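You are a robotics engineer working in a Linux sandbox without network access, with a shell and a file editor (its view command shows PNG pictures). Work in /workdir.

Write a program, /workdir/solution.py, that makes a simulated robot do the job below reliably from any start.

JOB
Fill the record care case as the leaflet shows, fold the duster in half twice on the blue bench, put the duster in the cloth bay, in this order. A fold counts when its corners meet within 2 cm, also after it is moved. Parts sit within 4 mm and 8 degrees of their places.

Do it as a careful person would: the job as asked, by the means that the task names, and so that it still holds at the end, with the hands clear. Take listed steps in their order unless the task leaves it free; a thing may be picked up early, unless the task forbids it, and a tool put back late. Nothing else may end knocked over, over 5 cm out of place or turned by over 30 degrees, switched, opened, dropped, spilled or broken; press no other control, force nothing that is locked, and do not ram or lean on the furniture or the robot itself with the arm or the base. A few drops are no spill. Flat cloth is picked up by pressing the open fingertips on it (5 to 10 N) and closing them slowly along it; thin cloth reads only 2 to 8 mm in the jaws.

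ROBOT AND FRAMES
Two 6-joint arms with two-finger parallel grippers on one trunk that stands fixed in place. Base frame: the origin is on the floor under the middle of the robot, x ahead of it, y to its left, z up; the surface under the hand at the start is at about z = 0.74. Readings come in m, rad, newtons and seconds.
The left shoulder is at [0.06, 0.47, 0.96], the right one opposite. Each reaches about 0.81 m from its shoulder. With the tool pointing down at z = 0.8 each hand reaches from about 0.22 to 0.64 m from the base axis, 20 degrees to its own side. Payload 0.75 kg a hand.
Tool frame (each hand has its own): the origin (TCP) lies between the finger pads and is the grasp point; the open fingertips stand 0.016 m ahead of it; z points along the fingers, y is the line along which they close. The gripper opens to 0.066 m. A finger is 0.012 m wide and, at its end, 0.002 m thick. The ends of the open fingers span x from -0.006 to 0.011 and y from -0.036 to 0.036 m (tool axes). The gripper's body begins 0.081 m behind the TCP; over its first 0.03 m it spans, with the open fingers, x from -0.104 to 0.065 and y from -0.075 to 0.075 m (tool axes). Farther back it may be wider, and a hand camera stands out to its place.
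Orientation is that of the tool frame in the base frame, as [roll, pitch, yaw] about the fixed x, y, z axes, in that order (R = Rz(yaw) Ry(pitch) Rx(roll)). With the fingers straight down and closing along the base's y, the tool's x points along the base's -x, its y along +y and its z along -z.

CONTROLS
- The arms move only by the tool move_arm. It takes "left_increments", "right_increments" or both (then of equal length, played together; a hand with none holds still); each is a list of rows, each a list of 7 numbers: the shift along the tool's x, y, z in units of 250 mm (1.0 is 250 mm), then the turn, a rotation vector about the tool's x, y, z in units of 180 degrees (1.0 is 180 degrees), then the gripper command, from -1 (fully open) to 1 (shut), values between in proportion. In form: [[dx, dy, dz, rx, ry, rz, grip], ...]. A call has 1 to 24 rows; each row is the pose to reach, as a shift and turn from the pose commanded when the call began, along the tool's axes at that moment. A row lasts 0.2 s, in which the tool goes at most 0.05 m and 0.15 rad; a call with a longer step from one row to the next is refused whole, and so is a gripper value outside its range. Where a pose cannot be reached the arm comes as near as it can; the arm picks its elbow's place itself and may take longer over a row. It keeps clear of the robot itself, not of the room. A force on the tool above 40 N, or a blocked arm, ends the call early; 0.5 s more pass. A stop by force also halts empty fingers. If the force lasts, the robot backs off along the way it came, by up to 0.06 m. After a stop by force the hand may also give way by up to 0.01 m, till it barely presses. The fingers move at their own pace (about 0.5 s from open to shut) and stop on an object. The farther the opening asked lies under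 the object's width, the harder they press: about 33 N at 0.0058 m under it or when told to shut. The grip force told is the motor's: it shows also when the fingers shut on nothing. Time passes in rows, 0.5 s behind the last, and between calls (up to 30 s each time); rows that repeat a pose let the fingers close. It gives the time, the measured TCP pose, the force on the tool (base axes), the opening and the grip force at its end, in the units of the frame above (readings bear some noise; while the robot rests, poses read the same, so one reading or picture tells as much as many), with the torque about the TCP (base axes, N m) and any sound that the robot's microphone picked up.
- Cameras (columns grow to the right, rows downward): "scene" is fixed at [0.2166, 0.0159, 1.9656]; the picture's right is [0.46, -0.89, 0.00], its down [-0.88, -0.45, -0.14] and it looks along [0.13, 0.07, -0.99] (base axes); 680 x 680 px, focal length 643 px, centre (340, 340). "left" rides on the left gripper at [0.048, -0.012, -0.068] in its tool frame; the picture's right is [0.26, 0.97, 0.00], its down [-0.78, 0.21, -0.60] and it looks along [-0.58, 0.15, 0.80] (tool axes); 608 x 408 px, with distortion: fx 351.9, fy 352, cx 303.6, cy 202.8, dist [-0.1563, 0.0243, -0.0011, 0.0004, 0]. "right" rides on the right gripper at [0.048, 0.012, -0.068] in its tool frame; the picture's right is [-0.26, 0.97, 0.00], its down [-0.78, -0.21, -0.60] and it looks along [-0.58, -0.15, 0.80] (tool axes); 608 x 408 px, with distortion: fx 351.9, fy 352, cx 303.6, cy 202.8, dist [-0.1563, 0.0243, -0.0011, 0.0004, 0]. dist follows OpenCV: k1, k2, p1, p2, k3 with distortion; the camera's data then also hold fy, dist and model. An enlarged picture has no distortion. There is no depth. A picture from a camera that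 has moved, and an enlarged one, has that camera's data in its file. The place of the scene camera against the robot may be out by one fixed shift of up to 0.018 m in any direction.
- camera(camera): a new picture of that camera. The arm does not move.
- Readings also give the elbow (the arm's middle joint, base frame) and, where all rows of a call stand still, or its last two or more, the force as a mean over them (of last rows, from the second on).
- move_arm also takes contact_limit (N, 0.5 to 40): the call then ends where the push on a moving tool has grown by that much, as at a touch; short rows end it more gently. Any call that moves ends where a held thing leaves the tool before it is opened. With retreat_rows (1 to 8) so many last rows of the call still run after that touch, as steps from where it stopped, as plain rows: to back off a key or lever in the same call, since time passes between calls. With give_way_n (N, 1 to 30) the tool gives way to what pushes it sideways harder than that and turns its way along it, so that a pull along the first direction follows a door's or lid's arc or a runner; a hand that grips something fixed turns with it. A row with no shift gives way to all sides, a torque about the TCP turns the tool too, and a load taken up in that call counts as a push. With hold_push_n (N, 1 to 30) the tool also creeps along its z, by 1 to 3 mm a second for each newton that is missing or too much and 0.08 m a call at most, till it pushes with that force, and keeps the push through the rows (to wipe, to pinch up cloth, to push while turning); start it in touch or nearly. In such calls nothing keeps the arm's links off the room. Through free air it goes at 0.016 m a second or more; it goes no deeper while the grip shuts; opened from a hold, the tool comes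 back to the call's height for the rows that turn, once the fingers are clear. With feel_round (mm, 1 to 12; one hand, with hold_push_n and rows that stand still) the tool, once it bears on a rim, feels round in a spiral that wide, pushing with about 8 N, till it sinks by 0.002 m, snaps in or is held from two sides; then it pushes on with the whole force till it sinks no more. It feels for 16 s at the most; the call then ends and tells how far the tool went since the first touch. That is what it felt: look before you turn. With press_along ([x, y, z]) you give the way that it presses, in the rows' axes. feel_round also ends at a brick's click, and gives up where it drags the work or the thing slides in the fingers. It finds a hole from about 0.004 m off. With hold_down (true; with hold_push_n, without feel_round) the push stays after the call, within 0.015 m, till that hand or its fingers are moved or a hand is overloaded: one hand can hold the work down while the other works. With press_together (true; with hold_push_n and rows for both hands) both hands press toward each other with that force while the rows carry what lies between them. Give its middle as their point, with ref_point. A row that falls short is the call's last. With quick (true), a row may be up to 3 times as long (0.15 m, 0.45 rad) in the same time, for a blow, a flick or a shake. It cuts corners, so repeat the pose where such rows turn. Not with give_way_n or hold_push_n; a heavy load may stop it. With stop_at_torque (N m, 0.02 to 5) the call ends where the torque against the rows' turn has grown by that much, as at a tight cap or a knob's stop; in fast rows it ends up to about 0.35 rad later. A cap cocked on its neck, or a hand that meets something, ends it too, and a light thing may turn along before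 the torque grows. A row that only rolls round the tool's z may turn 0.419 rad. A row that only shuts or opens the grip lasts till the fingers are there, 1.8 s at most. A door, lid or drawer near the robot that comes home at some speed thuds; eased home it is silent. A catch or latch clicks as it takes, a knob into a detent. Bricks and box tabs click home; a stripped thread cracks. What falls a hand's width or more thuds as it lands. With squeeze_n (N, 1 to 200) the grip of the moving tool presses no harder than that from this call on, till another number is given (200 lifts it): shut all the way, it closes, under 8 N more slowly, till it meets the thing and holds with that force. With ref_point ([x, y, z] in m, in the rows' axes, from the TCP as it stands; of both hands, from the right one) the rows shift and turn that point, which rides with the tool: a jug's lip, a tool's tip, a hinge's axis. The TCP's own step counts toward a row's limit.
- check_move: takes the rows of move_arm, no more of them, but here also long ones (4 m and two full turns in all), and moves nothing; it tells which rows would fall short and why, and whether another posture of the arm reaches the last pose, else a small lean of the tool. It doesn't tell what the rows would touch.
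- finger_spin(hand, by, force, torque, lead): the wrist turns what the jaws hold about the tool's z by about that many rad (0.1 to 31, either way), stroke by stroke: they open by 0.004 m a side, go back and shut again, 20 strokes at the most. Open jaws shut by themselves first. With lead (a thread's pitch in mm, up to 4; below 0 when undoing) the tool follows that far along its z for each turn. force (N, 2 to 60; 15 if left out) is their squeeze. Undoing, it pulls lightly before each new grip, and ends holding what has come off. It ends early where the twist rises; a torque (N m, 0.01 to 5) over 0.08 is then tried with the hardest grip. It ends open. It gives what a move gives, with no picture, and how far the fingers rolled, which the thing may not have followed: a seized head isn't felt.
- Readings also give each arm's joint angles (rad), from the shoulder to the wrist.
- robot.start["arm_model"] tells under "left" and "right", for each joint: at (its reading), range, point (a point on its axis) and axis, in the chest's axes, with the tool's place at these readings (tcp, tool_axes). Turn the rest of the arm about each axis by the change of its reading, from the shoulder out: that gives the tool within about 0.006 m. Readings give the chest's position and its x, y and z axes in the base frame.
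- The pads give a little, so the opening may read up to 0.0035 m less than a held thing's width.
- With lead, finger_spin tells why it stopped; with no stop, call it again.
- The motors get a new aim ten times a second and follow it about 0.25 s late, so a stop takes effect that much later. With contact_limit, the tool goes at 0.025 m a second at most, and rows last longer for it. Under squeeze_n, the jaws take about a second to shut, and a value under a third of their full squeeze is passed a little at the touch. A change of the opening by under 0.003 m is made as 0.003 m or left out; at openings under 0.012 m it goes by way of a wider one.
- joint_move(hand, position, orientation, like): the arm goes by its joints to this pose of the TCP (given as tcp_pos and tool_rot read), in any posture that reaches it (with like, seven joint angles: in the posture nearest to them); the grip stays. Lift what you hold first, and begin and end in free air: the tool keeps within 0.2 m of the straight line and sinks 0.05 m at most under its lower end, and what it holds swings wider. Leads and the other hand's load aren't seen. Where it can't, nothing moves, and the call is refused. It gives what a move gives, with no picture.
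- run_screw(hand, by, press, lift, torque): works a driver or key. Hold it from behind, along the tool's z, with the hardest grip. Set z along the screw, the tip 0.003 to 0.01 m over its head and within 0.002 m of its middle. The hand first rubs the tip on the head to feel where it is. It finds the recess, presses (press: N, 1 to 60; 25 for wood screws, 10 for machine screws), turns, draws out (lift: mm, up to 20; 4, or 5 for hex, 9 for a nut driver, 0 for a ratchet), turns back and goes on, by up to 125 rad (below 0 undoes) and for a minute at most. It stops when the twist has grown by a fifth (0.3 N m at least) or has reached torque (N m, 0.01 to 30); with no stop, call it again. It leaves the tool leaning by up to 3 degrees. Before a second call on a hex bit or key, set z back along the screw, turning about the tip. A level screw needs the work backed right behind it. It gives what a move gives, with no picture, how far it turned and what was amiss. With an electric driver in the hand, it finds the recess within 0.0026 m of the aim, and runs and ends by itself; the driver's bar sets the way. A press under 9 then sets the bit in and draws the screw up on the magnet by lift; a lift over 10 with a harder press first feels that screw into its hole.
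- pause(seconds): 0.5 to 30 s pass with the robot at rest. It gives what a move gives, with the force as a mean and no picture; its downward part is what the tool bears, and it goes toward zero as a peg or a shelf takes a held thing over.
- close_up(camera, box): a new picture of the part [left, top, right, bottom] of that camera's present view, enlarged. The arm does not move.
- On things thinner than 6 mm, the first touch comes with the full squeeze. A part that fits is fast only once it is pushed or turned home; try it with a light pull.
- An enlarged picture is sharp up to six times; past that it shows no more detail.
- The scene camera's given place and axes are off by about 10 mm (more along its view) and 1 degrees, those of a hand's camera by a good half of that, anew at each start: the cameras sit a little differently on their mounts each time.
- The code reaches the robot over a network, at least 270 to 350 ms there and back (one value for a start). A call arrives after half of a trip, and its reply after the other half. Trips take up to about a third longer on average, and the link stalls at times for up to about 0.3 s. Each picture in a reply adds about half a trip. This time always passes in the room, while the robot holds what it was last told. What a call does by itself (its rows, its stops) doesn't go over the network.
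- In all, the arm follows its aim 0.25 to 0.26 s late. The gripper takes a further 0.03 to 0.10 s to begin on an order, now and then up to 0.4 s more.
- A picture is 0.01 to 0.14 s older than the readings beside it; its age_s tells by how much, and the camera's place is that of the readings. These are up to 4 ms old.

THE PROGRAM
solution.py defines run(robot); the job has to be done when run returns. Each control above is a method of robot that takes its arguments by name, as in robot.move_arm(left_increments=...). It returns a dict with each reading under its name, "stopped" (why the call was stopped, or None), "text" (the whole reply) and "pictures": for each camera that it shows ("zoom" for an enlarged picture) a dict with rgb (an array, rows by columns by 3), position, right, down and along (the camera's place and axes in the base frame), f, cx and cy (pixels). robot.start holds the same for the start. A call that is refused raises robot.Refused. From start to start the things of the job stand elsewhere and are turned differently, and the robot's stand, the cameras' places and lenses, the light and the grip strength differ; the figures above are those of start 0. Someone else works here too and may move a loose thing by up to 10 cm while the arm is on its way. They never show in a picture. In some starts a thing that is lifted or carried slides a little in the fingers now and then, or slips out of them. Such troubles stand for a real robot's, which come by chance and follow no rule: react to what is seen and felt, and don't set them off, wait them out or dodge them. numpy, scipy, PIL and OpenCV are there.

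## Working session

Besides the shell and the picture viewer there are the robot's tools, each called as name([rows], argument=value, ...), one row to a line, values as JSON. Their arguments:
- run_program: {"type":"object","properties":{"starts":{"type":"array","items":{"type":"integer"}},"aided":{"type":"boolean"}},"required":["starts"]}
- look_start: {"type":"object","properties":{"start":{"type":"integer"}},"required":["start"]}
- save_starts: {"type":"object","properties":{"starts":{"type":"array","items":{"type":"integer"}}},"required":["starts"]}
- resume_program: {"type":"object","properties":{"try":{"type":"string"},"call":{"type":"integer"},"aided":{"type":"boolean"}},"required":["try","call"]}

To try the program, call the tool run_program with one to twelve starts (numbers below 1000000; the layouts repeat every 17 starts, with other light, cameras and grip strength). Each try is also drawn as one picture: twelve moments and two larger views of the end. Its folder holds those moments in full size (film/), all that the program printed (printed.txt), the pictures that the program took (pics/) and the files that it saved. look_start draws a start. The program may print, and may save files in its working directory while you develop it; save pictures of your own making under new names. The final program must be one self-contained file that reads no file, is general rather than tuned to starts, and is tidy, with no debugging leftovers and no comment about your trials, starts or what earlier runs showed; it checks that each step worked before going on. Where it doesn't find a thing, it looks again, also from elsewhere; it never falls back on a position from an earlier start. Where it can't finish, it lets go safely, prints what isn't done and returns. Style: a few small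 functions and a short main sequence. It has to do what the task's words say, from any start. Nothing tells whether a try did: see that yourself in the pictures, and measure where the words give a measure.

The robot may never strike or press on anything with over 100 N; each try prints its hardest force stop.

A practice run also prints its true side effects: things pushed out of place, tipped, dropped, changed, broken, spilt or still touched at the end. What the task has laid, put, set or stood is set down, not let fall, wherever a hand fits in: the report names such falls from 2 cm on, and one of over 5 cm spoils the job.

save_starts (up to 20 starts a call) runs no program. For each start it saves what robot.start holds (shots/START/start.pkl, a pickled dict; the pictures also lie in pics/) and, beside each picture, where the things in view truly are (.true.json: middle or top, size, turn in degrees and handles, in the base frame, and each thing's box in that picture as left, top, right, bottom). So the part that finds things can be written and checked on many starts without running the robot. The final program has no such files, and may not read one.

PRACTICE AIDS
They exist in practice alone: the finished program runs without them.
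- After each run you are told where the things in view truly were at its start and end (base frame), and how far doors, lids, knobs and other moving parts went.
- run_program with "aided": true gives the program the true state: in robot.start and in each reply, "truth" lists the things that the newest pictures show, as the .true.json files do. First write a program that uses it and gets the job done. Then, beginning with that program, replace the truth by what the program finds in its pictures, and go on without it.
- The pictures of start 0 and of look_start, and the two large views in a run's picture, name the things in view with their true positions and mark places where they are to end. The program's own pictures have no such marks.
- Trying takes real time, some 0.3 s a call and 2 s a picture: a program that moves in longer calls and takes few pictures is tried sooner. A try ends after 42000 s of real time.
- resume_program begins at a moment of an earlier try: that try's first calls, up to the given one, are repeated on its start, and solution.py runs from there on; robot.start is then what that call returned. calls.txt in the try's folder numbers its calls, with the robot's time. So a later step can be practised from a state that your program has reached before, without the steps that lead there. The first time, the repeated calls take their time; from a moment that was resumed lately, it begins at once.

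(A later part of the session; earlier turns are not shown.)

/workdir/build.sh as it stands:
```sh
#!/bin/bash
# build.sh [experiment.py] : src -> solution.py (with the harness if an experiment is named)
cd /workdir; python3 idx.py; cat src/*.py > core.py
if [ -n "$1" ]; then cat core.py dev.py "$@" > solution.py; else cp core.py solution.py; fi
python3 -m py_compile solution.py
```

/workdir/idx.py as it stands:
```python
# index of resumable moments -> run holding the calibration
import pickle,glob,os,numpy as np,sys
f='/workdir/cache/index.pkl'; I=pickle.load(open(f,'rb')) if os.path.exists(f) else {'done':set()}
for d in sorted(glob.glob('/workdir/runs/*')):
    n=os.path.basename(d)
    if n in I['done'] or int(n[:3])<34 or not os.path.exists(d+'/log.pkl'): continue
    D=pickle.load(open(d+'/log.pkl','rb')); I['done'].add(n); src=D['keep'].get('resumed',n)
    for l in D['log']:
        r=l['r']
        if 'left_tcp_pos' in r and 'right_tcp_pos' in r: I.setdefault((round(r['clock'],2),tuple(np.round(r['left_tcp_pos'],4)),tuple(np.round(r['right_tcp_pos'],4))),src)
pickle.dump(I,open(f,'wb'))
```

```bash
cd /workdir && cat e72.py && cat co.py && cat src/60_cloth.py
```

```text
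SECOND_FOLD=SECOND_FOLD._replace(pushes=(25,14),closing=TOGETHER)
def brief(S,label,*arms):
    S.robot.camera(camera='scene'); c=apply(inv(S.case),truth_corners(S.robot,S))[:,:2]
    for a in arms: a.look()
    note('PEEK',label,[(a.side[0],mm(a.opening).item(),round(a.force[2].item())) for a in arms],'far',mi(c[0]),mi(c[3]-c[0]),'near',mi(c[1]),mi(c[2]-c[1]),thing(S.robot,'duster')['top_z'])
_pinch=pinch; N=[0]
def pinch(scene,touches,opening,pushes,closing,creep=0):
    if opening<0.042: return _pinch(scene,touches,opening,pushes,closing,creep)
    right,left=touches; wide,to,again=[(0.058,0.048,0.036),(0.058,0.042,0.032)][variant(2)]; N[0]+=1
    aims=press(scene,touches,wide,pushes)
    for o in np.linspace(wide,to,2+int((wide-to)/0.0045))[1:]: set_jaws(aims,(o,o))
    with suppress(Retry): play({arm:arm.leads(arm.line(arm.T,raised(arm.T,0.03),0.005),True) for arm in touches})
    brief(scene,'wave',left); global duster_moved; duster_moved=lambda S:False
    _pinch(scene,touches,again,pushes,closing)
    brief(scene,'shut',left)
def _f(r,*a):
    if N[0]: raise Unfinished('enough')
wrap('fold',_f)

def peek(S,label,*arms):
    for a in arms: a.look()
    S.robot.camera(camera='scene'); note('PEEK',label,[(a.side[0],mm(a.opening).item(),round(a.force[2].item())) for a in arms],*tips(S,*arms),mi(apply(inv(S.case),truth_corners(S.robot,S))[:,:2]))
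def cloth_only(robot):
    arms=[Arm(robot,'left'),Arm(robot,'right')]
    S=get_ready(robot,arms); KEEP['case']=S.case
    for a in arms: KEEP[a.side]=a.errors; KEEP[a.side+'_bench']=a.bench
    v=S.zoom(apply(S.case,(0.15,0,0)),0.38); S.find_leaflet(v); S.find_parts(v,PARTS)
    return S,arms
def main(robot):
    S,arms=cloth_only(robot)
    with suppress(Unfinished): fold_twice(S,arms)
run=harness(main)


# ---------------------------------------------------------------- seeing the duster

SIDE = 0.2995
HALF = SIDE / 2 + 0.02  # the most that a folded side may measure
Patch = namedtuple("Patch", "area border")  # points all over the duster, and along its edge where that is not hidden


def yellow_patch(view, middle, half, faint=0.5):
    """The duster as the view shows it within half of a point, with what its sheen makes faint; None if it does not."""
    cell = half / 280
    ticks = np.arange(-half, half, cell)
    points = lift(grid(middle[0] + ticks, middle[1] + ticks), middle[2]).reshape(len(ticks), len(ticks), 3)
    pixels = view.project(points)
    yellow, known = -view.tints(pixels)[..., 1], view.shows(pixels)
    _, labels = cv2.connectedComponents(cv2.morphologyEx(((yellow > faint) & known).astype(np.uint8), cv2.MORPH_OPEN, np.ones((3, 3))))
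    area = ((np.bincount(labels.ravel(), (yellow > 0.8).ravel()) * cell ** 2 > 0.002)[labels] & (labels > 0)).astype(np.uint8)
    if not area.any():
        return None
    cv2.drawContours(area, cv2.findContours(area, cv2.RETR_EXTERNAL, cv2.CHAIN_APPROX_NONE)[0], -1, 1, -1)
    edge = cv2.morphologyEx(area, cv2.MORPH_GRADIENT, cv2.getStructuringElement(cv2.MORPH_CROSS, (3, 3)))
    return Patch(points[area > 0], points[edge & cv2.erode(known.astype(np.uint8), np.ones((7, 7)), borderValue=0) > 0])


def beside_case(scene, view):
    """The view with the case and its parts blanked out."""
    view = without(view, scene.places)
    hide(view, apply(scene.case, grid((-1, 1), (-1, 1), (0, 1)) * (*CASE, RIM)))
    return view


def four_corners(patch):
    """Corners of the straight sides that fit a patch, leftward round from the near right; None if a side is hidden."""
    corners = cv2.boxPoints(cv2.minAreaRect(patch.area[:, :2].astype(np.float32))).astype(float)
    around = corners - corners.mean(0)
    corners, points = corners[np.argsort(np.arctan2(around[:, 1], around[:, 0]))], patch.border[:, :2]
    for width in (0.025, 0.012, 0.006):
        lines = []
        for start, end in zip(corners, np.roll(corners, -1, 0)):
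            along, length = unit(end - start), np.linalg.norm(end - start)
            s, d = ((points - start) @ [[along[0], -along[1]], [along[1], along[0]]]).T
            side = (np.abs(d) < width) & (s > width) & (s < length - width)
            if side.sum() < 40 or np.ptp(s[side]) < 0.4 * length:
                return None
            dx, dy, x, y = cv2.fitLine(points[side].astype(np.float32) * 1000, cv2.DIST_HUBER, 0, 0.01, 0.001).ravel()
            lines.append(np.cross((x / 1000, y / 1000, 1), (dx, dy, 0)))
        crossings = np.cross(np.roll(lines, 1, 0), lines)
        corners = crossings[:, :2] / crossings[:, 2:]
    return lift(corners, BENCH)


def overview(scene):
    """A new picture of the fixed camera."""
    view = View(scene.robot.camera(camera="scene")["pictures"]["scene"])
    view.T = scene.whole.T
    return view


def find_duster(scene, view):
    return yellow_patch(beside_case(scene, view), scene.case[:3, 3] + (0.1, 0.3, 0), 0.55)


def see_duster(scene, arm):
    """Its corners as this hand's camera sees them, looking from other sides where that is needed."""
    scene.latest = overview(scene)
    patch = find_duster(scene, scene.latest)
    for attempt, turn in enumerate(TURNS):
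        area = patch.area if patch else apply(scene.case, lift(grid((-0.1, 0.2), (0.2, 0.6)), 0))
        middle, size = (area.min(0) + area.max(0)) / 2, np.ptp(area, axis=0).max()
        if view := look_at(scene, arm, middle, 0.25 + 0.75 * size + 0.05 * min(attempt, 2), turn):
            patch = yellow_patch(beside_case(scene, view), middle, 0.6 * size + 0.08)
            if patch and (corners := four_corners(patch)) is not None:
                park(scene, arm)
                return corners
    raise Unfinished("the duster's outline was not found")


def duster_moved(scene):
    """Whether the fixed camera now shows it where the bench was bare, or bare bench where it was."""
    views = scene.latest, overview(scene)
    patches = [find_duster(scene, view) for view in views]
    return any(patch and shows_bench(view, patch.area[None, ::3]).mean() > 0.02 for patch, view in zip(patches, views[::-1]))


def spans(corners):
    """Its two lengths away from the robot and its two lengths across."""
    return np.linalg.norm(corners[[[1, 2], [3, 2]]] - corners[[[0, 3], [0, 1]]], axis=-1)


def edge_touch(corners, side, inset):
    """The touch inside the middle of a side, heading inward; the sides are right, far, left and near."""
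    start, end = corners[side], corners[(side + 1) % 4]
    inward = np.cross((0, 0, 1), unit(end - start))
    return np.r_[(start + end) / 2 + inset * inward, bearing(inward), 0, 0]


# ---------------------------------------------------------------- handling cloth
# A touch is where the fingertips are, their heading, and how they lean ahead and to the left (as tangents).

def touch_at(frame, x, y, z, yaw, ahead=0, left=0):
    return np.r_[apply(frame, (x, y, z)), heading(frame) + yaw, ahead, left]


def touching(touch):
    """The tool pose for a touch."""
    ahead, left = flat(0, 0, 0, touch[3])[:3, :2].T
    z = unit(touch[4] * ahead + touch[5] * left - (0, 0, 1))
    y, T = unit(left - z * (left @ z)), np.eye(4)
    T[:3, :3] = np.c_[np.cross(y, z), y, z]
    return raised(pose(touch[:3]) @ T, 0.0085 * abs(T[2, 0])) @ pose(-PAD)


def present_touch(arm, near):
    """The touch of a hand as it stands, with its heading counted near to this angle."""
    T = arm.T
    yaw = bearing(T[:3, 1] - T[:3, 2] * T[2, 1] / T[2, 2]) - QUARTER_TURN
    lean = apply(flat(0, 0, 0, -yaw), T[:3, 2] / -T[2, 2])[:2]
    return np.r_[apply(raised(T, -0.0085 * abs(T[2, 0])), PAD), near + (yaw - near + np.pi) % (2 * np.pi) - np.pi, lean]


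def reaching(arm, touch, level):
    """That pose, leaning farther where the arm's reach needs it; level turns the hand so that it need not roll."""
    out = unit(apply(flat(0, 0, 0, -touch[3]), touch[:3] - arm.foot[:3, 3])[:2])
    against = min(out @ unit(touch[4:]), 0) * min(np.linalg.norm(touch[4:]) / 0.3, 1)
    more = (np.arctan(out[1] / out[0]), np.sign(out[0]), 0) if level else (0, *unit(out - against * unit(touch[4:])))
    for lean in np.tan(np.arange(0, 1.25, 0.01)):
        T = touching(touch + lean * np.r_[0, 0, 0, more])
        if arm.joints(T)[2] > 0.7 and arm.joints(T)[1] < 1.15:
            return T
    raise Unfinished("the duster is out of the %s hand's reach" % arm.side)


def joint_paths(routes, step, level=False):
    """Each arm's way along its route of touches, all in step."""
    legs = [np.linalg.norm(np.diff(route, axis=0) * np.repeat([1, 0.15], 3), axis=1) for route in routes.values()]
    marks = np.r_[0, np.cumsum(np.max(legs, axis=0))]
    ticks = np.linspace(0, marks[-1], int(marks[-1] / step) + 2)[1:]
    between = {arm: np.transpose([np.interp(ticks, marks, column) for column in np.transpose(route)]) for arm, route in routes.items()}
    return {arm: [arm.joints(reaching(arm, touch, level)) for touch in touches] for arm, touches in between.items()}


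def pushing(aim, push):
    """The joint aim with as much on top as makes the soft joints press straight down by push newtons."""
    levers = [forward(aim)[2, 3] - forward(aim + step)[2, 3] for step in 1e-4 * np.eye(6)]
    return aim + push * GIVE * levers / 1e-4


def press(scene, touches, opening, pushes):
    """Press the open fingertips on the cloth; gives the joint aims that keep them so."""
    poses, aims = {arm: reaching(arm, touch, True) for arm, touch in touches.items()}, {}
    if any(hand_room(scene, T, opening, None) < 0.001 for T in poses.values()):
        raise Unfinished("there is no room for the hand at the duster")
    for (arm, T), push in zip(poses.items(), pushes):
        arm.grip = opening
        travel(scene, arm, raised(T, 0.04))
        down = arm.leads([arm.joints(raised(T, height)) for height in np.linspace(0.036, 0, 13)], False)
        aims[arm] = down + [pushing(down[-1], push * share) for share in (0.5, 1, 1, 1)]
    if duster_moved(scene):
        raise Retry("the duster is not where it was")
    play(aims)
    return {arm: rows[-1] for arm, rows in aims.items()}


def set_jaws(aims, openings):
    """Take the jaws to these openings at these aims. Cloth that shifts in them can end a call early."""
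    for arm, opening in zip(aims, openings):
        arm.grip = opening
    for _ in range(2):
        with suppress(Retry):
            return play({arm: [aim] for arm, aim in aims.items()})


def holds_cloth(arm):
    return arm.grip == 0 and arm.opening > 0.0008


def carry(routes, step=0.015):
    """Take the pinched cloth from where the hands are along their routes."""
    paths = joint_paths({arm: [present_touch(arm, route[0][3]), *route] for arm, route in routes.items()}, step)
    for _ in range(4):
        try:
            play({arm: arm.leads(path, True) for arm, path in paths.items()})
            paths = None
        except Retry:
            done = sum(np.linalg.norm(np.array(path) - arm.q, axis=1) for arm, path in paths.items()).argmin()
            paths = {arm: path[done:] for arm, path in paths.items()}
        if not all(map(holds_cloth, routes)):
            raise Retry("the duster is not in the jaws")
        if not paths:
            return
    raise Retry("an arm is held up")


def pinch(scene, touches, opening, pushes, closing, creep=0):
    """Press on the cloth, shut the jaws slowly along it while the touches creep by so much, and lift the tips clear."""
    aims = press(scene, touches, opening, pushes)
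    ways = {arm: arm.joints(reaching(arm, touch + creep, True)) - arm.joints(reaching(arm, touch, True)) for arm, touch in touches.items()}
    for shares in np.divide(closing, 10):
        set_jaws({arm: aims[arm] + share * ways[arm] for arm, share in zip(aims, shares)}, opening * (1 - shares))
    carry({arm: [present_touch(arm, touch[3]) + (0, 0, 0.01, 0, 0, 0)] for arm, touch in touches.items()}, 0.004)


def release(scene, arms):
    """Open the jaws slowly where they are, and take the hands away."""
    aims = {arm: backward(inv(arm.shoulder) @ arm.aim) for arm in arms if arm.grip == 0}
    for opening in (0.008, 0.014, 0.02):
        set_jaws(aims, (opening, opening))
    for arm in arms:
        persist(arm.follow, arm.line(arm.T, raised(arm.T, 0.04), 0.006))
    for arm in arms:
        park(scene, arm)


def slide(scene, arm, start, goal):
    """Pull the cloth over the bench under the open fingertips."""
    press(scene, {arm: start}, OPEN, [5])
    path = [arm.q] + joint_paths({arm: [start, goal]}, 0.008, True)[arm]
    ways = np.clip(np.diff(path, axis=0) / 0.0012, -1, 1)
    ways[:, 1] = 1
    aims = [pushing(arm.lead(q, way), 5) for q, way in zip(path[1:], ways)]
    play({arm: aims + aims[-1:]})
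    release(scene, [arm])


# ---------------------------------------------------------------- folding the duster
# Both hands pinch the ends of the fold line and lift it, so that the halves hang side by side. They are laid down
# trailing, as a layer that is pushed keeps a wave; the second time they are drawn up over the bench's edge.
# The routes are the right hand's touches: in the folding frame for the folds, in the case's frame into the bay.

SPREAD = np.array([0.17, 0.19])  # the middle of the duster before it is folded
TOGETHER = [(k, k) for k in (*range(1, 11), 10)]  # tenths by which the right and the left jaws have shut, step by step
LEFT_FIRST = [(0, k) for k in range(1, 6)] + [(k, 5) for k in range(1, 6)] + TOGETHER[5:]
Fold = namedtuple("Fold", "insets nearer leans opening pushes closing route")
FIRST_FOLD = Fold(insets=(0.01, 0.012), nearer=(0.001, 0.001), leans=(0.45, 0), opening=0.04, pushes=(14, 14), closing=TOGETHER, route=[
    (0.14, 0.065, 0.16, 1.27, 0.5, 0), (0.108, 0.095, 0.16, 0.97, 0.5, 0), (0.073, 0.145, 0.16, 0.67, 0.5, 0),
    (0.03, 0.216, 0.147, 0.3, 0.4, 0.1), (0.032, 0.178, 0.125, 0.23, 0.3, 0.1), (0.035, 0.135, 0.095, 0.15, 0.2, 0.1),
    (0.037, 0.098, 0.06, 0.09, 0.1, 0.1), (0.04, 0.069, 0.025, 0.05, 0.1, 0.1), (0.04, 0.049, 0.004, 0.02, 0.1, 0.1)])
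SECOND_FOLD = Fold(insets=(0.0145, 0.011), nearer=(0.002, 0.0015), leans=(0.5, -0.25), opening=0.045, pushes=(25, 27), closing=LEFT_FIRST, route=[
    (-0.03, 0.061, 0.15, QUARTER_TURN, 0.5, 0.2), (-0.03, 0.061, 0.04, QUARTER_TURN, 0.5, 0.4),
    (0.02, 0.061, 0.012, QUARTER_TURN, 0.5, 0.3), (0.15, 0.061, 0.005, QUARTER_TURN, 0.5, 0.3)])
INTO_BAY = [
    (0.04, 0.222, 0.052, 0.68, 0.3, 0.3), (0.066, 0.172, 0.052, 0.3, 0.3, 0.3), (0.05, 0.13, 0.042, -0.08, 0.3, 0.2),
    (0, 0.086, 0.024, -0.45, 0.3, 0.2), (-0.056, 0.026, 0.014, -0.62, 0.3, 0.2)]


def folding_frame(scene, left, right):
    """A frame on the bench's near edge, between the arms and clear of the case's left wall."""
    leftmost = apply(scene.case, lift(outline(CASE, 0, 0.01)[0], 0))[:, 1].max()
    return flat(scene.edge, max(leftmost, (left.foot + right.foot)[1, 3] / 2 + 0.02), BENCH)


def next_pull(frame, corners):
    """The pull by one side that the open duster needs to lie flat and square where both hands reach it, if any."""
    slack, off = SIDE - spans(corners).min(1), SPREAD - apply(inv(frame), corners.mean(0))[:2]
    askew = abs(edge_touch(corners, 0, 0)[3] - QUARTER_TURN)
    if slack.max() < 0.011 and np.abs(off).max() < 0.015 and askew < 0.08:
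        return None
    axis = slack.argmax() if slack.max() > 0.011 else np.abs(off).argmax()
    outward = np.eye(2)[axis] * np.sign(off[axis])
    start = edge_touch(corners, int(np.round(bearing(outward) / QUARTER_TURN) + 1) % 4, 0.04)
    goal = touch_at(frame, *SPREAD + (SIDE / 2 - 0.04) * outward, 0, bearing(-outward))
    goal[:2] += outward * max(slack[axis] + 0.005 - (goal - start)[:2] @ outward, 0)
    for touch in (start, goal):
        touch[3] = (touch[3] + 0.75 * np.pi) % np.pi - 0.75 * np.pi
    return start, goal


def fold(scene, left, right, corners, way):
    """Fold the duster along the line from the middle of its right side to the middle of its left side."""
    for inset in way.insets[0] + np.arange(0, 0.013, 0.002):
        touch = edge_touch(corners, 0, inset) + (-way.nearer[0], 0, 0, 0, way.leans[0], 0)
        if hand_room(scene, reaching(right, touch, True), way.opening, None) > 0.001:
            break
    touches = {right: touch, left: np.r_[edge_touch(corners, 2, way.insets[1])[:3] - (way.nearer[1], 0, 0), touch[3], way.leans[1], 0]}
    pinch(scene, touches, way.opening, way.pushes, way.closing)
    lifted = {arm: present_touch(arm, QUARTER_TURN) + (0, 0, 0.15, 0, 0, 0) for arm in touches}
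    carry({arm: [touch] for arm, touch in lifted.items()})
    for arm, touch in lifted.items():
        arm.trim = arm.trim + arm.joints(reaching(arm, touch, False)) - arm.q
    width = np.linalg.norm((lifted[left] - lifted[right])[:2]) + 0.004
    route = [touch_at(folding_frame(scene, left, right), *touch) for touch in way.route]
    carry({right: route, left: [touch + (width * np.cos(touch[3]), width * np.sin(touch[3]), 0, 0, way.leans[1] - touch[4], 0) for touch in route]})
    release(scene, [left, right])


def fold_twice(scene, arms):
    """Look at the duster and take the next step with it, till it lies folded in four."""
    left, right = arms
    for _ in range(16):
        corners = see_duster(scene, left)
        lengths = spans(corners).max(1)
        folded = lengths < 0.7 * SIDE
        if (lengths[folded] > HALF).any():
            raise Unfinished("the duster's corners do not meet")
        if folded.all():
            return
        try:
            if folded.any():
                fold(scene, left, right, corners, SECOND_FOLD)
            elif pull := next_pull(folding_frame(scene, left, right), corners):
                slide(scene, left, *pull)
            else:
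                fold(scene, left, right, corners, FIRST_FOLD)
        except Retry:
            release(scene, arms)
    raise Unfinished("the duster could not be folded")


# ---------------------------------------------------------------- putting the duster in its bay

def corner_tip(scene, arm, guess, inward):
    """Where a corner's tip is, from two close views, as it may stand up."""
    crossings, points = [], []
    for turn in (-0.6, 0.4):
        view = look_at(scene, arm, guess + 0.01 * inward, 0.18, turn)
        patch = view and yellow_patch(beside_case(scene, view), guess + 0.03 * inward, 0.07)
        if patch is None:
            raise Retry("the duster's corner is not where it was")
        depths = patch.area @ inward
        points.append(patch.area[depths < depths.min() + 0.001].mean(0))
        ray = unit(points[-1] - view.T[:3, 3])
        crossings.append(np.eye(3) - np.outer(ray, ray))
    return np.r_[np.linalg.solve(sum(crossings), sum(map(np.dot, crossings, points)))[:2], BENCH]


def draw_in(scene, arm, bite):
    """Take the closed corner, where all layers join, and draw the duster in a curve over the wall into the bay.

    One finger holds the layers down; the other, a little lower, sweeps the tip up against it.
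    A small bite takes all layers, where a large one would take only the upper two.
    """
    corners = see_duster(scene, arm)
    inward = unit(corners[3] - corners[1])
    ahead, tip = np.cross(inward, (0, 0, 1)), corner_tip(scene, arm, corners[1], inward)
    opening = bite + 0.005
    touch = np.r_[tip + (bite - opening / 2) * inward + 0.007 * ahead, bearing(ahead), 0.2, 0.05]
    pinch(scene, {arm: touch}, opening, [20], TOGETHER, np.r_[(opening / 2 + 0.002) * inward, 0, 0, 0.07])
    carry({arm: [touch_at(scene.case, *touch) for touch in INTO_BAY]}, 0.01)


def in_bay(scene, arm):
    """Whether the hand's camera shows the duster inside the bay, no larger than a neat quarter."""
    middle = apply(scene.case, (*BAY[0], FLOOR + 0.004))
    view = look_at(scene, arm, middle + (0, 0.03, 0), 0.42, 0)
    patch = view and yellow_patch(without(view, scene.places), middle, 0.2, faint=0.65)
    park(scene, arm)
    if patch is None:
        return False
    size = cv2.minAreaRect(patch.area[:, :2].astype(np.float32))[1]
    return within(BAY, apply(inv(scene.case), patch.area)).min() > -0.012 and max(size) < HALF


def stow(scene, arms):
    """Lay the folded duster in the bay, and see that all is in its place."""
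    right = arms[1]
    for bite in (0.02, 0.023, 0.026, 0.03):
        survey(scene, arms)
        try:
            draw_in(scene, right, bite)
            break
        except Retry:
            continue
        finally:
            release(scene, [right])
    survey(scene, arms)
    if not in_bay(scene, right):
        raise Unfinished("the duster does not lie folded in its bay")
    for part in PARTS:
        if not scene.seated(part):
            raise Unfinished("the %s has left its pocket" % part.name)
```

```bash
cd /workdir && cat sc.sh pe.sh && cat src/70_main.py
```

```text
#!/bin/bash
# sc.sh RUN : cloth summary
for d in /workdir/runs/$1*; do echo "== $(basename $d) packing: $(grep -c PLAN $d/notes.txt) moves, $(grep -c 'SINK False' $d/notes.txt) misses, retries: $(grep 'RETRY' $d/notes.txt | grep -v 'RETRY cloth' | sed -E 's/.*RETRY //; s/Retry\(//; s/ open.*//' | cut -c1-50 | tr '\n' ';')"
sed -n '/PACKED/,$p' $d/notes.txt | grep -E "^\[.*(PACKED|slide|pinched|TRUE|RETRY|REPLY|IN_BAY|DONE)" | grep -v "left the tool" | awk '/slide/{s=1; printf "slide; "; next} /TRUE/&&s{s=0; next} {print}' | sed -E "s/^\[([0-9]+) [0-9]+\]/\1/; s/TRUE (released|END) .* d /\1 /; s/[(),']//g; s/  +/ /g" | cut -c1-100 | tr '\n' ';'; echo; grep -E "Error|\.Unfinished|\.Retry" $d/notes.txt | cut -c1-150; done
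#!/bin/bash
for d in /workdir/runs/$1*; do echo "== $(basename $d) $(grep -o 'VARIANT.*' $d/notes.txt)"; sed -n '/LIFTED/,$p' $d/notes.txt | grep -E "PEEK|TRUE|\] tip|pinched \[\('r', [0-9.]+\)\]|RETRY" | sed -E "s/^\[([0-9]+) [0-9]+\]/\1/; s/[()']//g; s/, / /g; s/  +/ /g; s/TRUE //" | cut -c1-140; done


# ---------------------------------------------------------------- the job

def get_ready(robot, arms):
    """Clear the fixed camera's view, find the case, and calibrate both arms on it."""
    eye = robot.start["pictures"]["scene"]["position"]
    for poses in zip(*[parking_poses(arm, eye) for arm in arms]):
        for arm, T in zip(arms, poses):
            arm.parking = T
            persist(arm.swing_aside)
        with suppress(Unfinished):
            scene = Scene(robot)
            break
    else:
        raise Unfinished("the case was not found")
    for arm in arms:
        calibrate(arm, scene.case)
        persist(arm.swing_aside)
    return scene


def give_up(arm):
    """Set down what the hand holds, let go and lift the hand clear."""
    def rows(heights):
        return {arm.side + "_increments": [arm.row(raised(arm.aim, height)) for height in heights]}

    with suppress(arm.robot.Refused):
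        if arm.grip == 0:
            arm.robot.move_arm(**rows(np.linspace(-0.01, -0.24, 24)), contact_limit=15)
            arm.grip = min(arm.opening + 2 * EASE + 0.004, OPEN)
            arm.robot.move_arm(**rows([0, 0, 0]))
        if arm.T[2, 3] < SAFE:
            arm.robot.move_arm(**rows(np.linspace(0.01, 0.12, 12)))


def run(robot):
    arms = [Arm(robot, "left"), Arm(robot, "right")]
    steps = {"fill the case": pack, "fold the duster twice": fold_twice, "put the duster in its bay": stow}
    try:
        scene = get_ready(robot, arms)
        for name, step in list(steps.items()):
            step(scene, arms)
            del steps[name]
    except (Unfinished, Retry, robot.Refused) as trouble:
        for arm in arms:
            give_up(arm)
        print("Stopped: %s. Not done: %s." % (trouble, "; ".join(steps)))
```

```bash
cd /workdir
for d in runs/158_*; do echo "== $d"; grep -E "VARIANT|PEEK|TRUE|pinched|RETRY" $d/notes.txt | tail -9 | cut -c1-170; done; cat trc.py
```

```text
== runs/158_start1701
[65 158] TRUE released [[-111,531,1],[-121,232,1],[175,227,1],[182,523,1]] d [299 417 293 296 420 296] top 0.743
[90 212] pinched [('r', 1.7), ('l', 1.8)]
[108 256] TRUE released [[182,369,2],[-116,369,2],[-116,371,1],[183,368,1]] d [298 298   2   2 299 299] top 0.747
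[115 274] VARIANT 0
[128 302] PEEK wave [('l', 46.7, 0)] far [179,365] [1,-1] near [-110,370] [0,2] 0.752
[146 338] pinched [('r', 2.0), ('l', 2.0)]
[150 338] PEEK shut [('l', 2.0, -1)] far [166,366] [4,-2] near [-94,373] [0,2] 0.766
[166 389] TRUE released [[-128,383,1],[-129,381,4],[-135,381,2],[-130,377,1]] d [4 7 6 6 5 6] top 0.757
== runs/158_start1702
[66 168] TRUE released [[-105,533,1],[-120,235,1],[175,223,1],[188,520,1]] d [298 418 293 295 420 297] top 0.743
[90 228] pinched [('r', 1.9), ('l', 1.9)]
[108 273] TRUE released [[184,369,2],[-114,372,1],[-116,370,1],[182,368,1]] d [298 300   2   3 296 298] top 0.75
[115 292] VARIANT 1
[129 325] PEEK wave [('l', 42.4, -1)] far [179,363] [-1,0] near [-102,372] [-2,-1] 0.76
[147 359] pinched [('r', 2.3), ('l', 4.6)]
[151 359] PEEK shut [('l', 4.6, 0)] far [170,362] [0,0] near [-95,370] [-2,-1] 0.763
[167 408] TRUE released [[-128,373,1],[-130,372,3],[-131,373,2],[-129,371,1]] d [3 3 2 2 2 3] top 0.753
== runs/158_start1704
[67 181] TRUE released [[-109,534,1],[-124,236,1],[170,223,1],[185,520,1]] d [298 418 294 294 420 297] top 0.743
[95 245] pinched [('r', 1.9), ('l', 1.9)]
[113 291] TRUE released [[181,371,2],[-117,368,2],[-117,369,1],[182,369,1]] d [298 298   2   1 299 299] top 0.75
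[120 314] VARIANT 0
[133 344] PEEK wave [('l', 47.1, 0)] far [178,365] [0,-1] near [-110,369] [0,2] 0.754
[152 377] pinched [('r', 2.3), ('l', 1.5)]
[156 377] PEEK shut [('l', 1.5, -1)] far [166,356] [13,-8] near [-98,364] [-16,-6] 0.761
[172 422] TRUE released [[-132,366,1],[-133,371,2],[-187,174,-18],[-71,297,1]] d [  5 201  92 205  97 170] top 0.78
== runs/158_start1706
[65 163] TRUE released [[-111,531,1],[-121,233,1],[174,226,1],[183,523,1]] d [298 417 294 295 420 297] top 0.743
[92 223] pinched [('r', 1.6), ('l', 1.8)]
[110 268] TRUE released [[182,376,2],[-117,368,1],[-116,370,1],[183,374,1]] d [299 298   2   2 300 299] top 0.75
[117 287] VARIANT 0
[130 316] PEEK wave [('l', 46.3, -1)] far [176,371] [1,-1] near [-110,368] [0,2] 0.753
[149 349] pinched [('r', 2.0), ('l', 1.8)]
[153 349] PEEK shut [('l', 1.8, -2)] far [165,372] [8,-4] near [-99,358] [-2,1] 0.766
[169 392] TRUE released [[-132,375,1],[-133,369,1],[-183,286,-7],[-179,277,-11]] d [  6 103 109  97 104  11] top 0.767
== runs/158_start1707
[65 170] TRUE released [[-128,702,1],[-119,405,1],[172,411,1],[170,708,1]] d [297 418 298 291 419 297] top 0.742
[90 228] pinched [('r', 1.7), ('l', 1.8)]
[108 278] TRUE released [[177,565,2],[-119,553,2],[-120,553,1],[176,564,1]] d [296 297   2   1 295 296] top 0.745
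[115 297] VARIANT 1
[129 328] PEEK wave [('l', 43.2, -8)] far [169,559] [0,-1] near [-112,553] [-1,-1] 0.759
[148 368] pinched [('r', 4.3), ('l', 3.8)]
[152 368] PEEK shut [('l', 3.8, -2)] far [161,559] [1,0] near [-96,563] [-3,-1] 0.765
[168 413] TRUE released [[-128,568,1],[-130,564,4],[-130,566,2],[-129,568,1]] d [5 3 1 3 5 2] top 0.752
== runs/158_start1708
[66 158] TRUE released [[-107,531,1],[-123,233,1],[173,220,1],[186,517,1]] d [298 418 293 296 420 297] top 0.743
[92 214] pinched [('r', 1.8), ('l', 1.8)]
[110 260] TRUE released [[183,372,2],[-115,369,2],[-115,368,1],[184,369,1]] d [298 298   3   1 299 299] top 0.752
[117 278] VARIANT 1
[132 309] PEEK wave [('l', 40.3, -6)] far [176,369] [1,-2] near [-103,370] [-1,1] 0.76
[151 341] pinched [('r', 2.3), ('l', 2.3)]
[155 341] PEEK shut [('l', 2.3, 0)] far [167,358] [2,-1] near [-94,369] [-1,0] 0.767
[171 389] TRUE released [[-126,367,1],[-129,371,2],[-131,372,1],[-130,361,1]] d [ 5  7  7  2 10 11] top 0.756

# tracing wrappers for the cloth
def mm(v): return (np.asarray(v)*1000).round(1)
def mi(v): return str((np.asarray(v)*1000).round().astype(int).tolist()).replace(' ','')
def wrap(name,after=None,before=None,owner=None):
    f=getattr(owner,name) if owner else globals()[name]
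    def g(*a,**k):
        if before: before(*a,**k)
        r=f(*a,**k)
        if after: after(r,*a,**k)
        return r
    if owner: setattr(owner,name,g)
    else: globals()[name]=g
def truth_corners(robot,S): return apply(room(robot,S),np.array(thing(robot,'duster')['own_corners']))
def tcorners(S,label='',half=0.26,at=(0.02,0.26,0)):
    robot=S.robot; v=S.zoom(apply(S.case,at),half)
    if not robot.truth: return
    t=thing(robot,'duster'); c=truth_corners(robot,S); KEEP.setdefault('corners',{})[v.n]=c
    d=np.linalg.norm(c[:,None]-c,axis=-1)*1000
    note('TRUE',label,mi(apply(inv(S.case),c)),'d',d[np.triu_indices(4,1)].round().astype(int),'top',t['top_z']); return c
def variant(n):
    f='/workdir/cache/variant'; k=int(open(f).read()) if os.path.exists(f) else 0; open(f,'w').write(str(k+1)); note('VARIANT',k%n); return k%n
def packed(robot,pat,jump=True):
    S,L,R=resumed(robot,pat); S.places={p:S.pocket(p) for p in PARTS}; S.leaflet=None; S.duster=None
    if jump:
        L.jump(L.parking); R.jump(R.parking); S.find_leaflet(S.zoom(apply(S.case,(0.15,0,0)),0.38))
    return S,L,R
def _sd(r,S,a):
    extra=''
    if S.robot.truth:
        c=truth_corners(S.robot,S); d=np.linalg.norm(c[:,None,:2]-r[:,:2],axis=-1); extra='off '+mi(c[:,:2]-r[d.argmin(1),:2])
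    note('see',a.side[0],mi(apply(inv(S.case),r)[:,:2]),'spans',mi(spans(r)),extra)
wrap('see_duster',_sd)
wrap('release',lambda r,S,arms: tcorners(S,'released'))
wrap('pinch',lambda r,S,t,*k: note('pinched',[(a.side[0],mm(a.opening).item()) for a in t]))
wrap('press',lambda r,S,t,o,p: note('pressed',[(a.side[0],mi(present_touch(a,0)[:3]-t[a][:3]),'roll',round(a.T[2,1],3),'lean',present_touch(a,0)[4].round(2).item(),a.force[2].round().item()) for a in t]))
wrap('slide',before=lambda S,a,s,g: note('slide',mi(apply(inv(S.case),s[:3])),s[3].round(2),'->',mi(apply(inv(S.case),g[:3])),g[3].round(2)))
wrap('in_bay',lambda r,S,a: (tcorners(S,'END',0.16,(0,0.06,0)),note('IN_BAY',r)))
wrap('release',before=lambda S,arms: sys.exc_info()[1] and note('RETRY cloth',repr(sys.exc_info()[1])[:100],[a.opening for a in arms]))
def which(robot):
    """the run whose log holds the moment that is resumed"""
    import glob
    I=pickle.load(open('/workdir/cache/index.pkl','rb')); I.pop('done'); r=robot.start
    K=np.array([np.r_[k[0]/1000,k[1],k[2]] for k in I]); return list(I.values())[np.linalg.norm(K-np.r_[r['clock']/1000,r['left_tcp_pos'],r['right_tcp_pos']],axis=1).argmin()]
def tips(S,*arms): return [mi(apply(inv(S.case),present_touch(a,0)[:3])) for a in arms]
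SC=[]
wrap('fold_twice',before=lambda S,arms: (SC.append(S),note('PACKED')))
wrap('duster_moved',lambda r,S: r and note('MOVED'))
wrap('give_up',before=lambda a: a.side=='left' and note(traceback.format_exc()))
def _carry(r,routes,*a):
    S=SC and SC[-1]
    if S and S.robot.truth and len(routes)==2 and min(a.T[2,3] for a in routes)>BENCH+0.1:
        S.robot.camera(camera='scene'); note('LIFTED',*tips(S,*routes),mi(apply(inv(S.case),truth_corners(S.robot,S))))
wrap('carry',_carry)
wrap('corner_tip',lambda r,S,a,g,i: note('tip',mi(r-g)))
def _pj(r,S,t,*k): [S.robot.close_up(camera=a.side,box=[200,0,500,225]) for a in t]
wrap('pinch',_pj)
```

```bash
cd /workdir && sed -i 's/\[(0.058,0.048,0.036),(0.058,0.042,0.032)\]/[(0.058,0.038,0.031),(0.058,0.042,0.032)]/' e72.py && echo 0 > cache/variant && ./build.sh tr.py trc.py e72.py co.py
```

```text
(no output)
```

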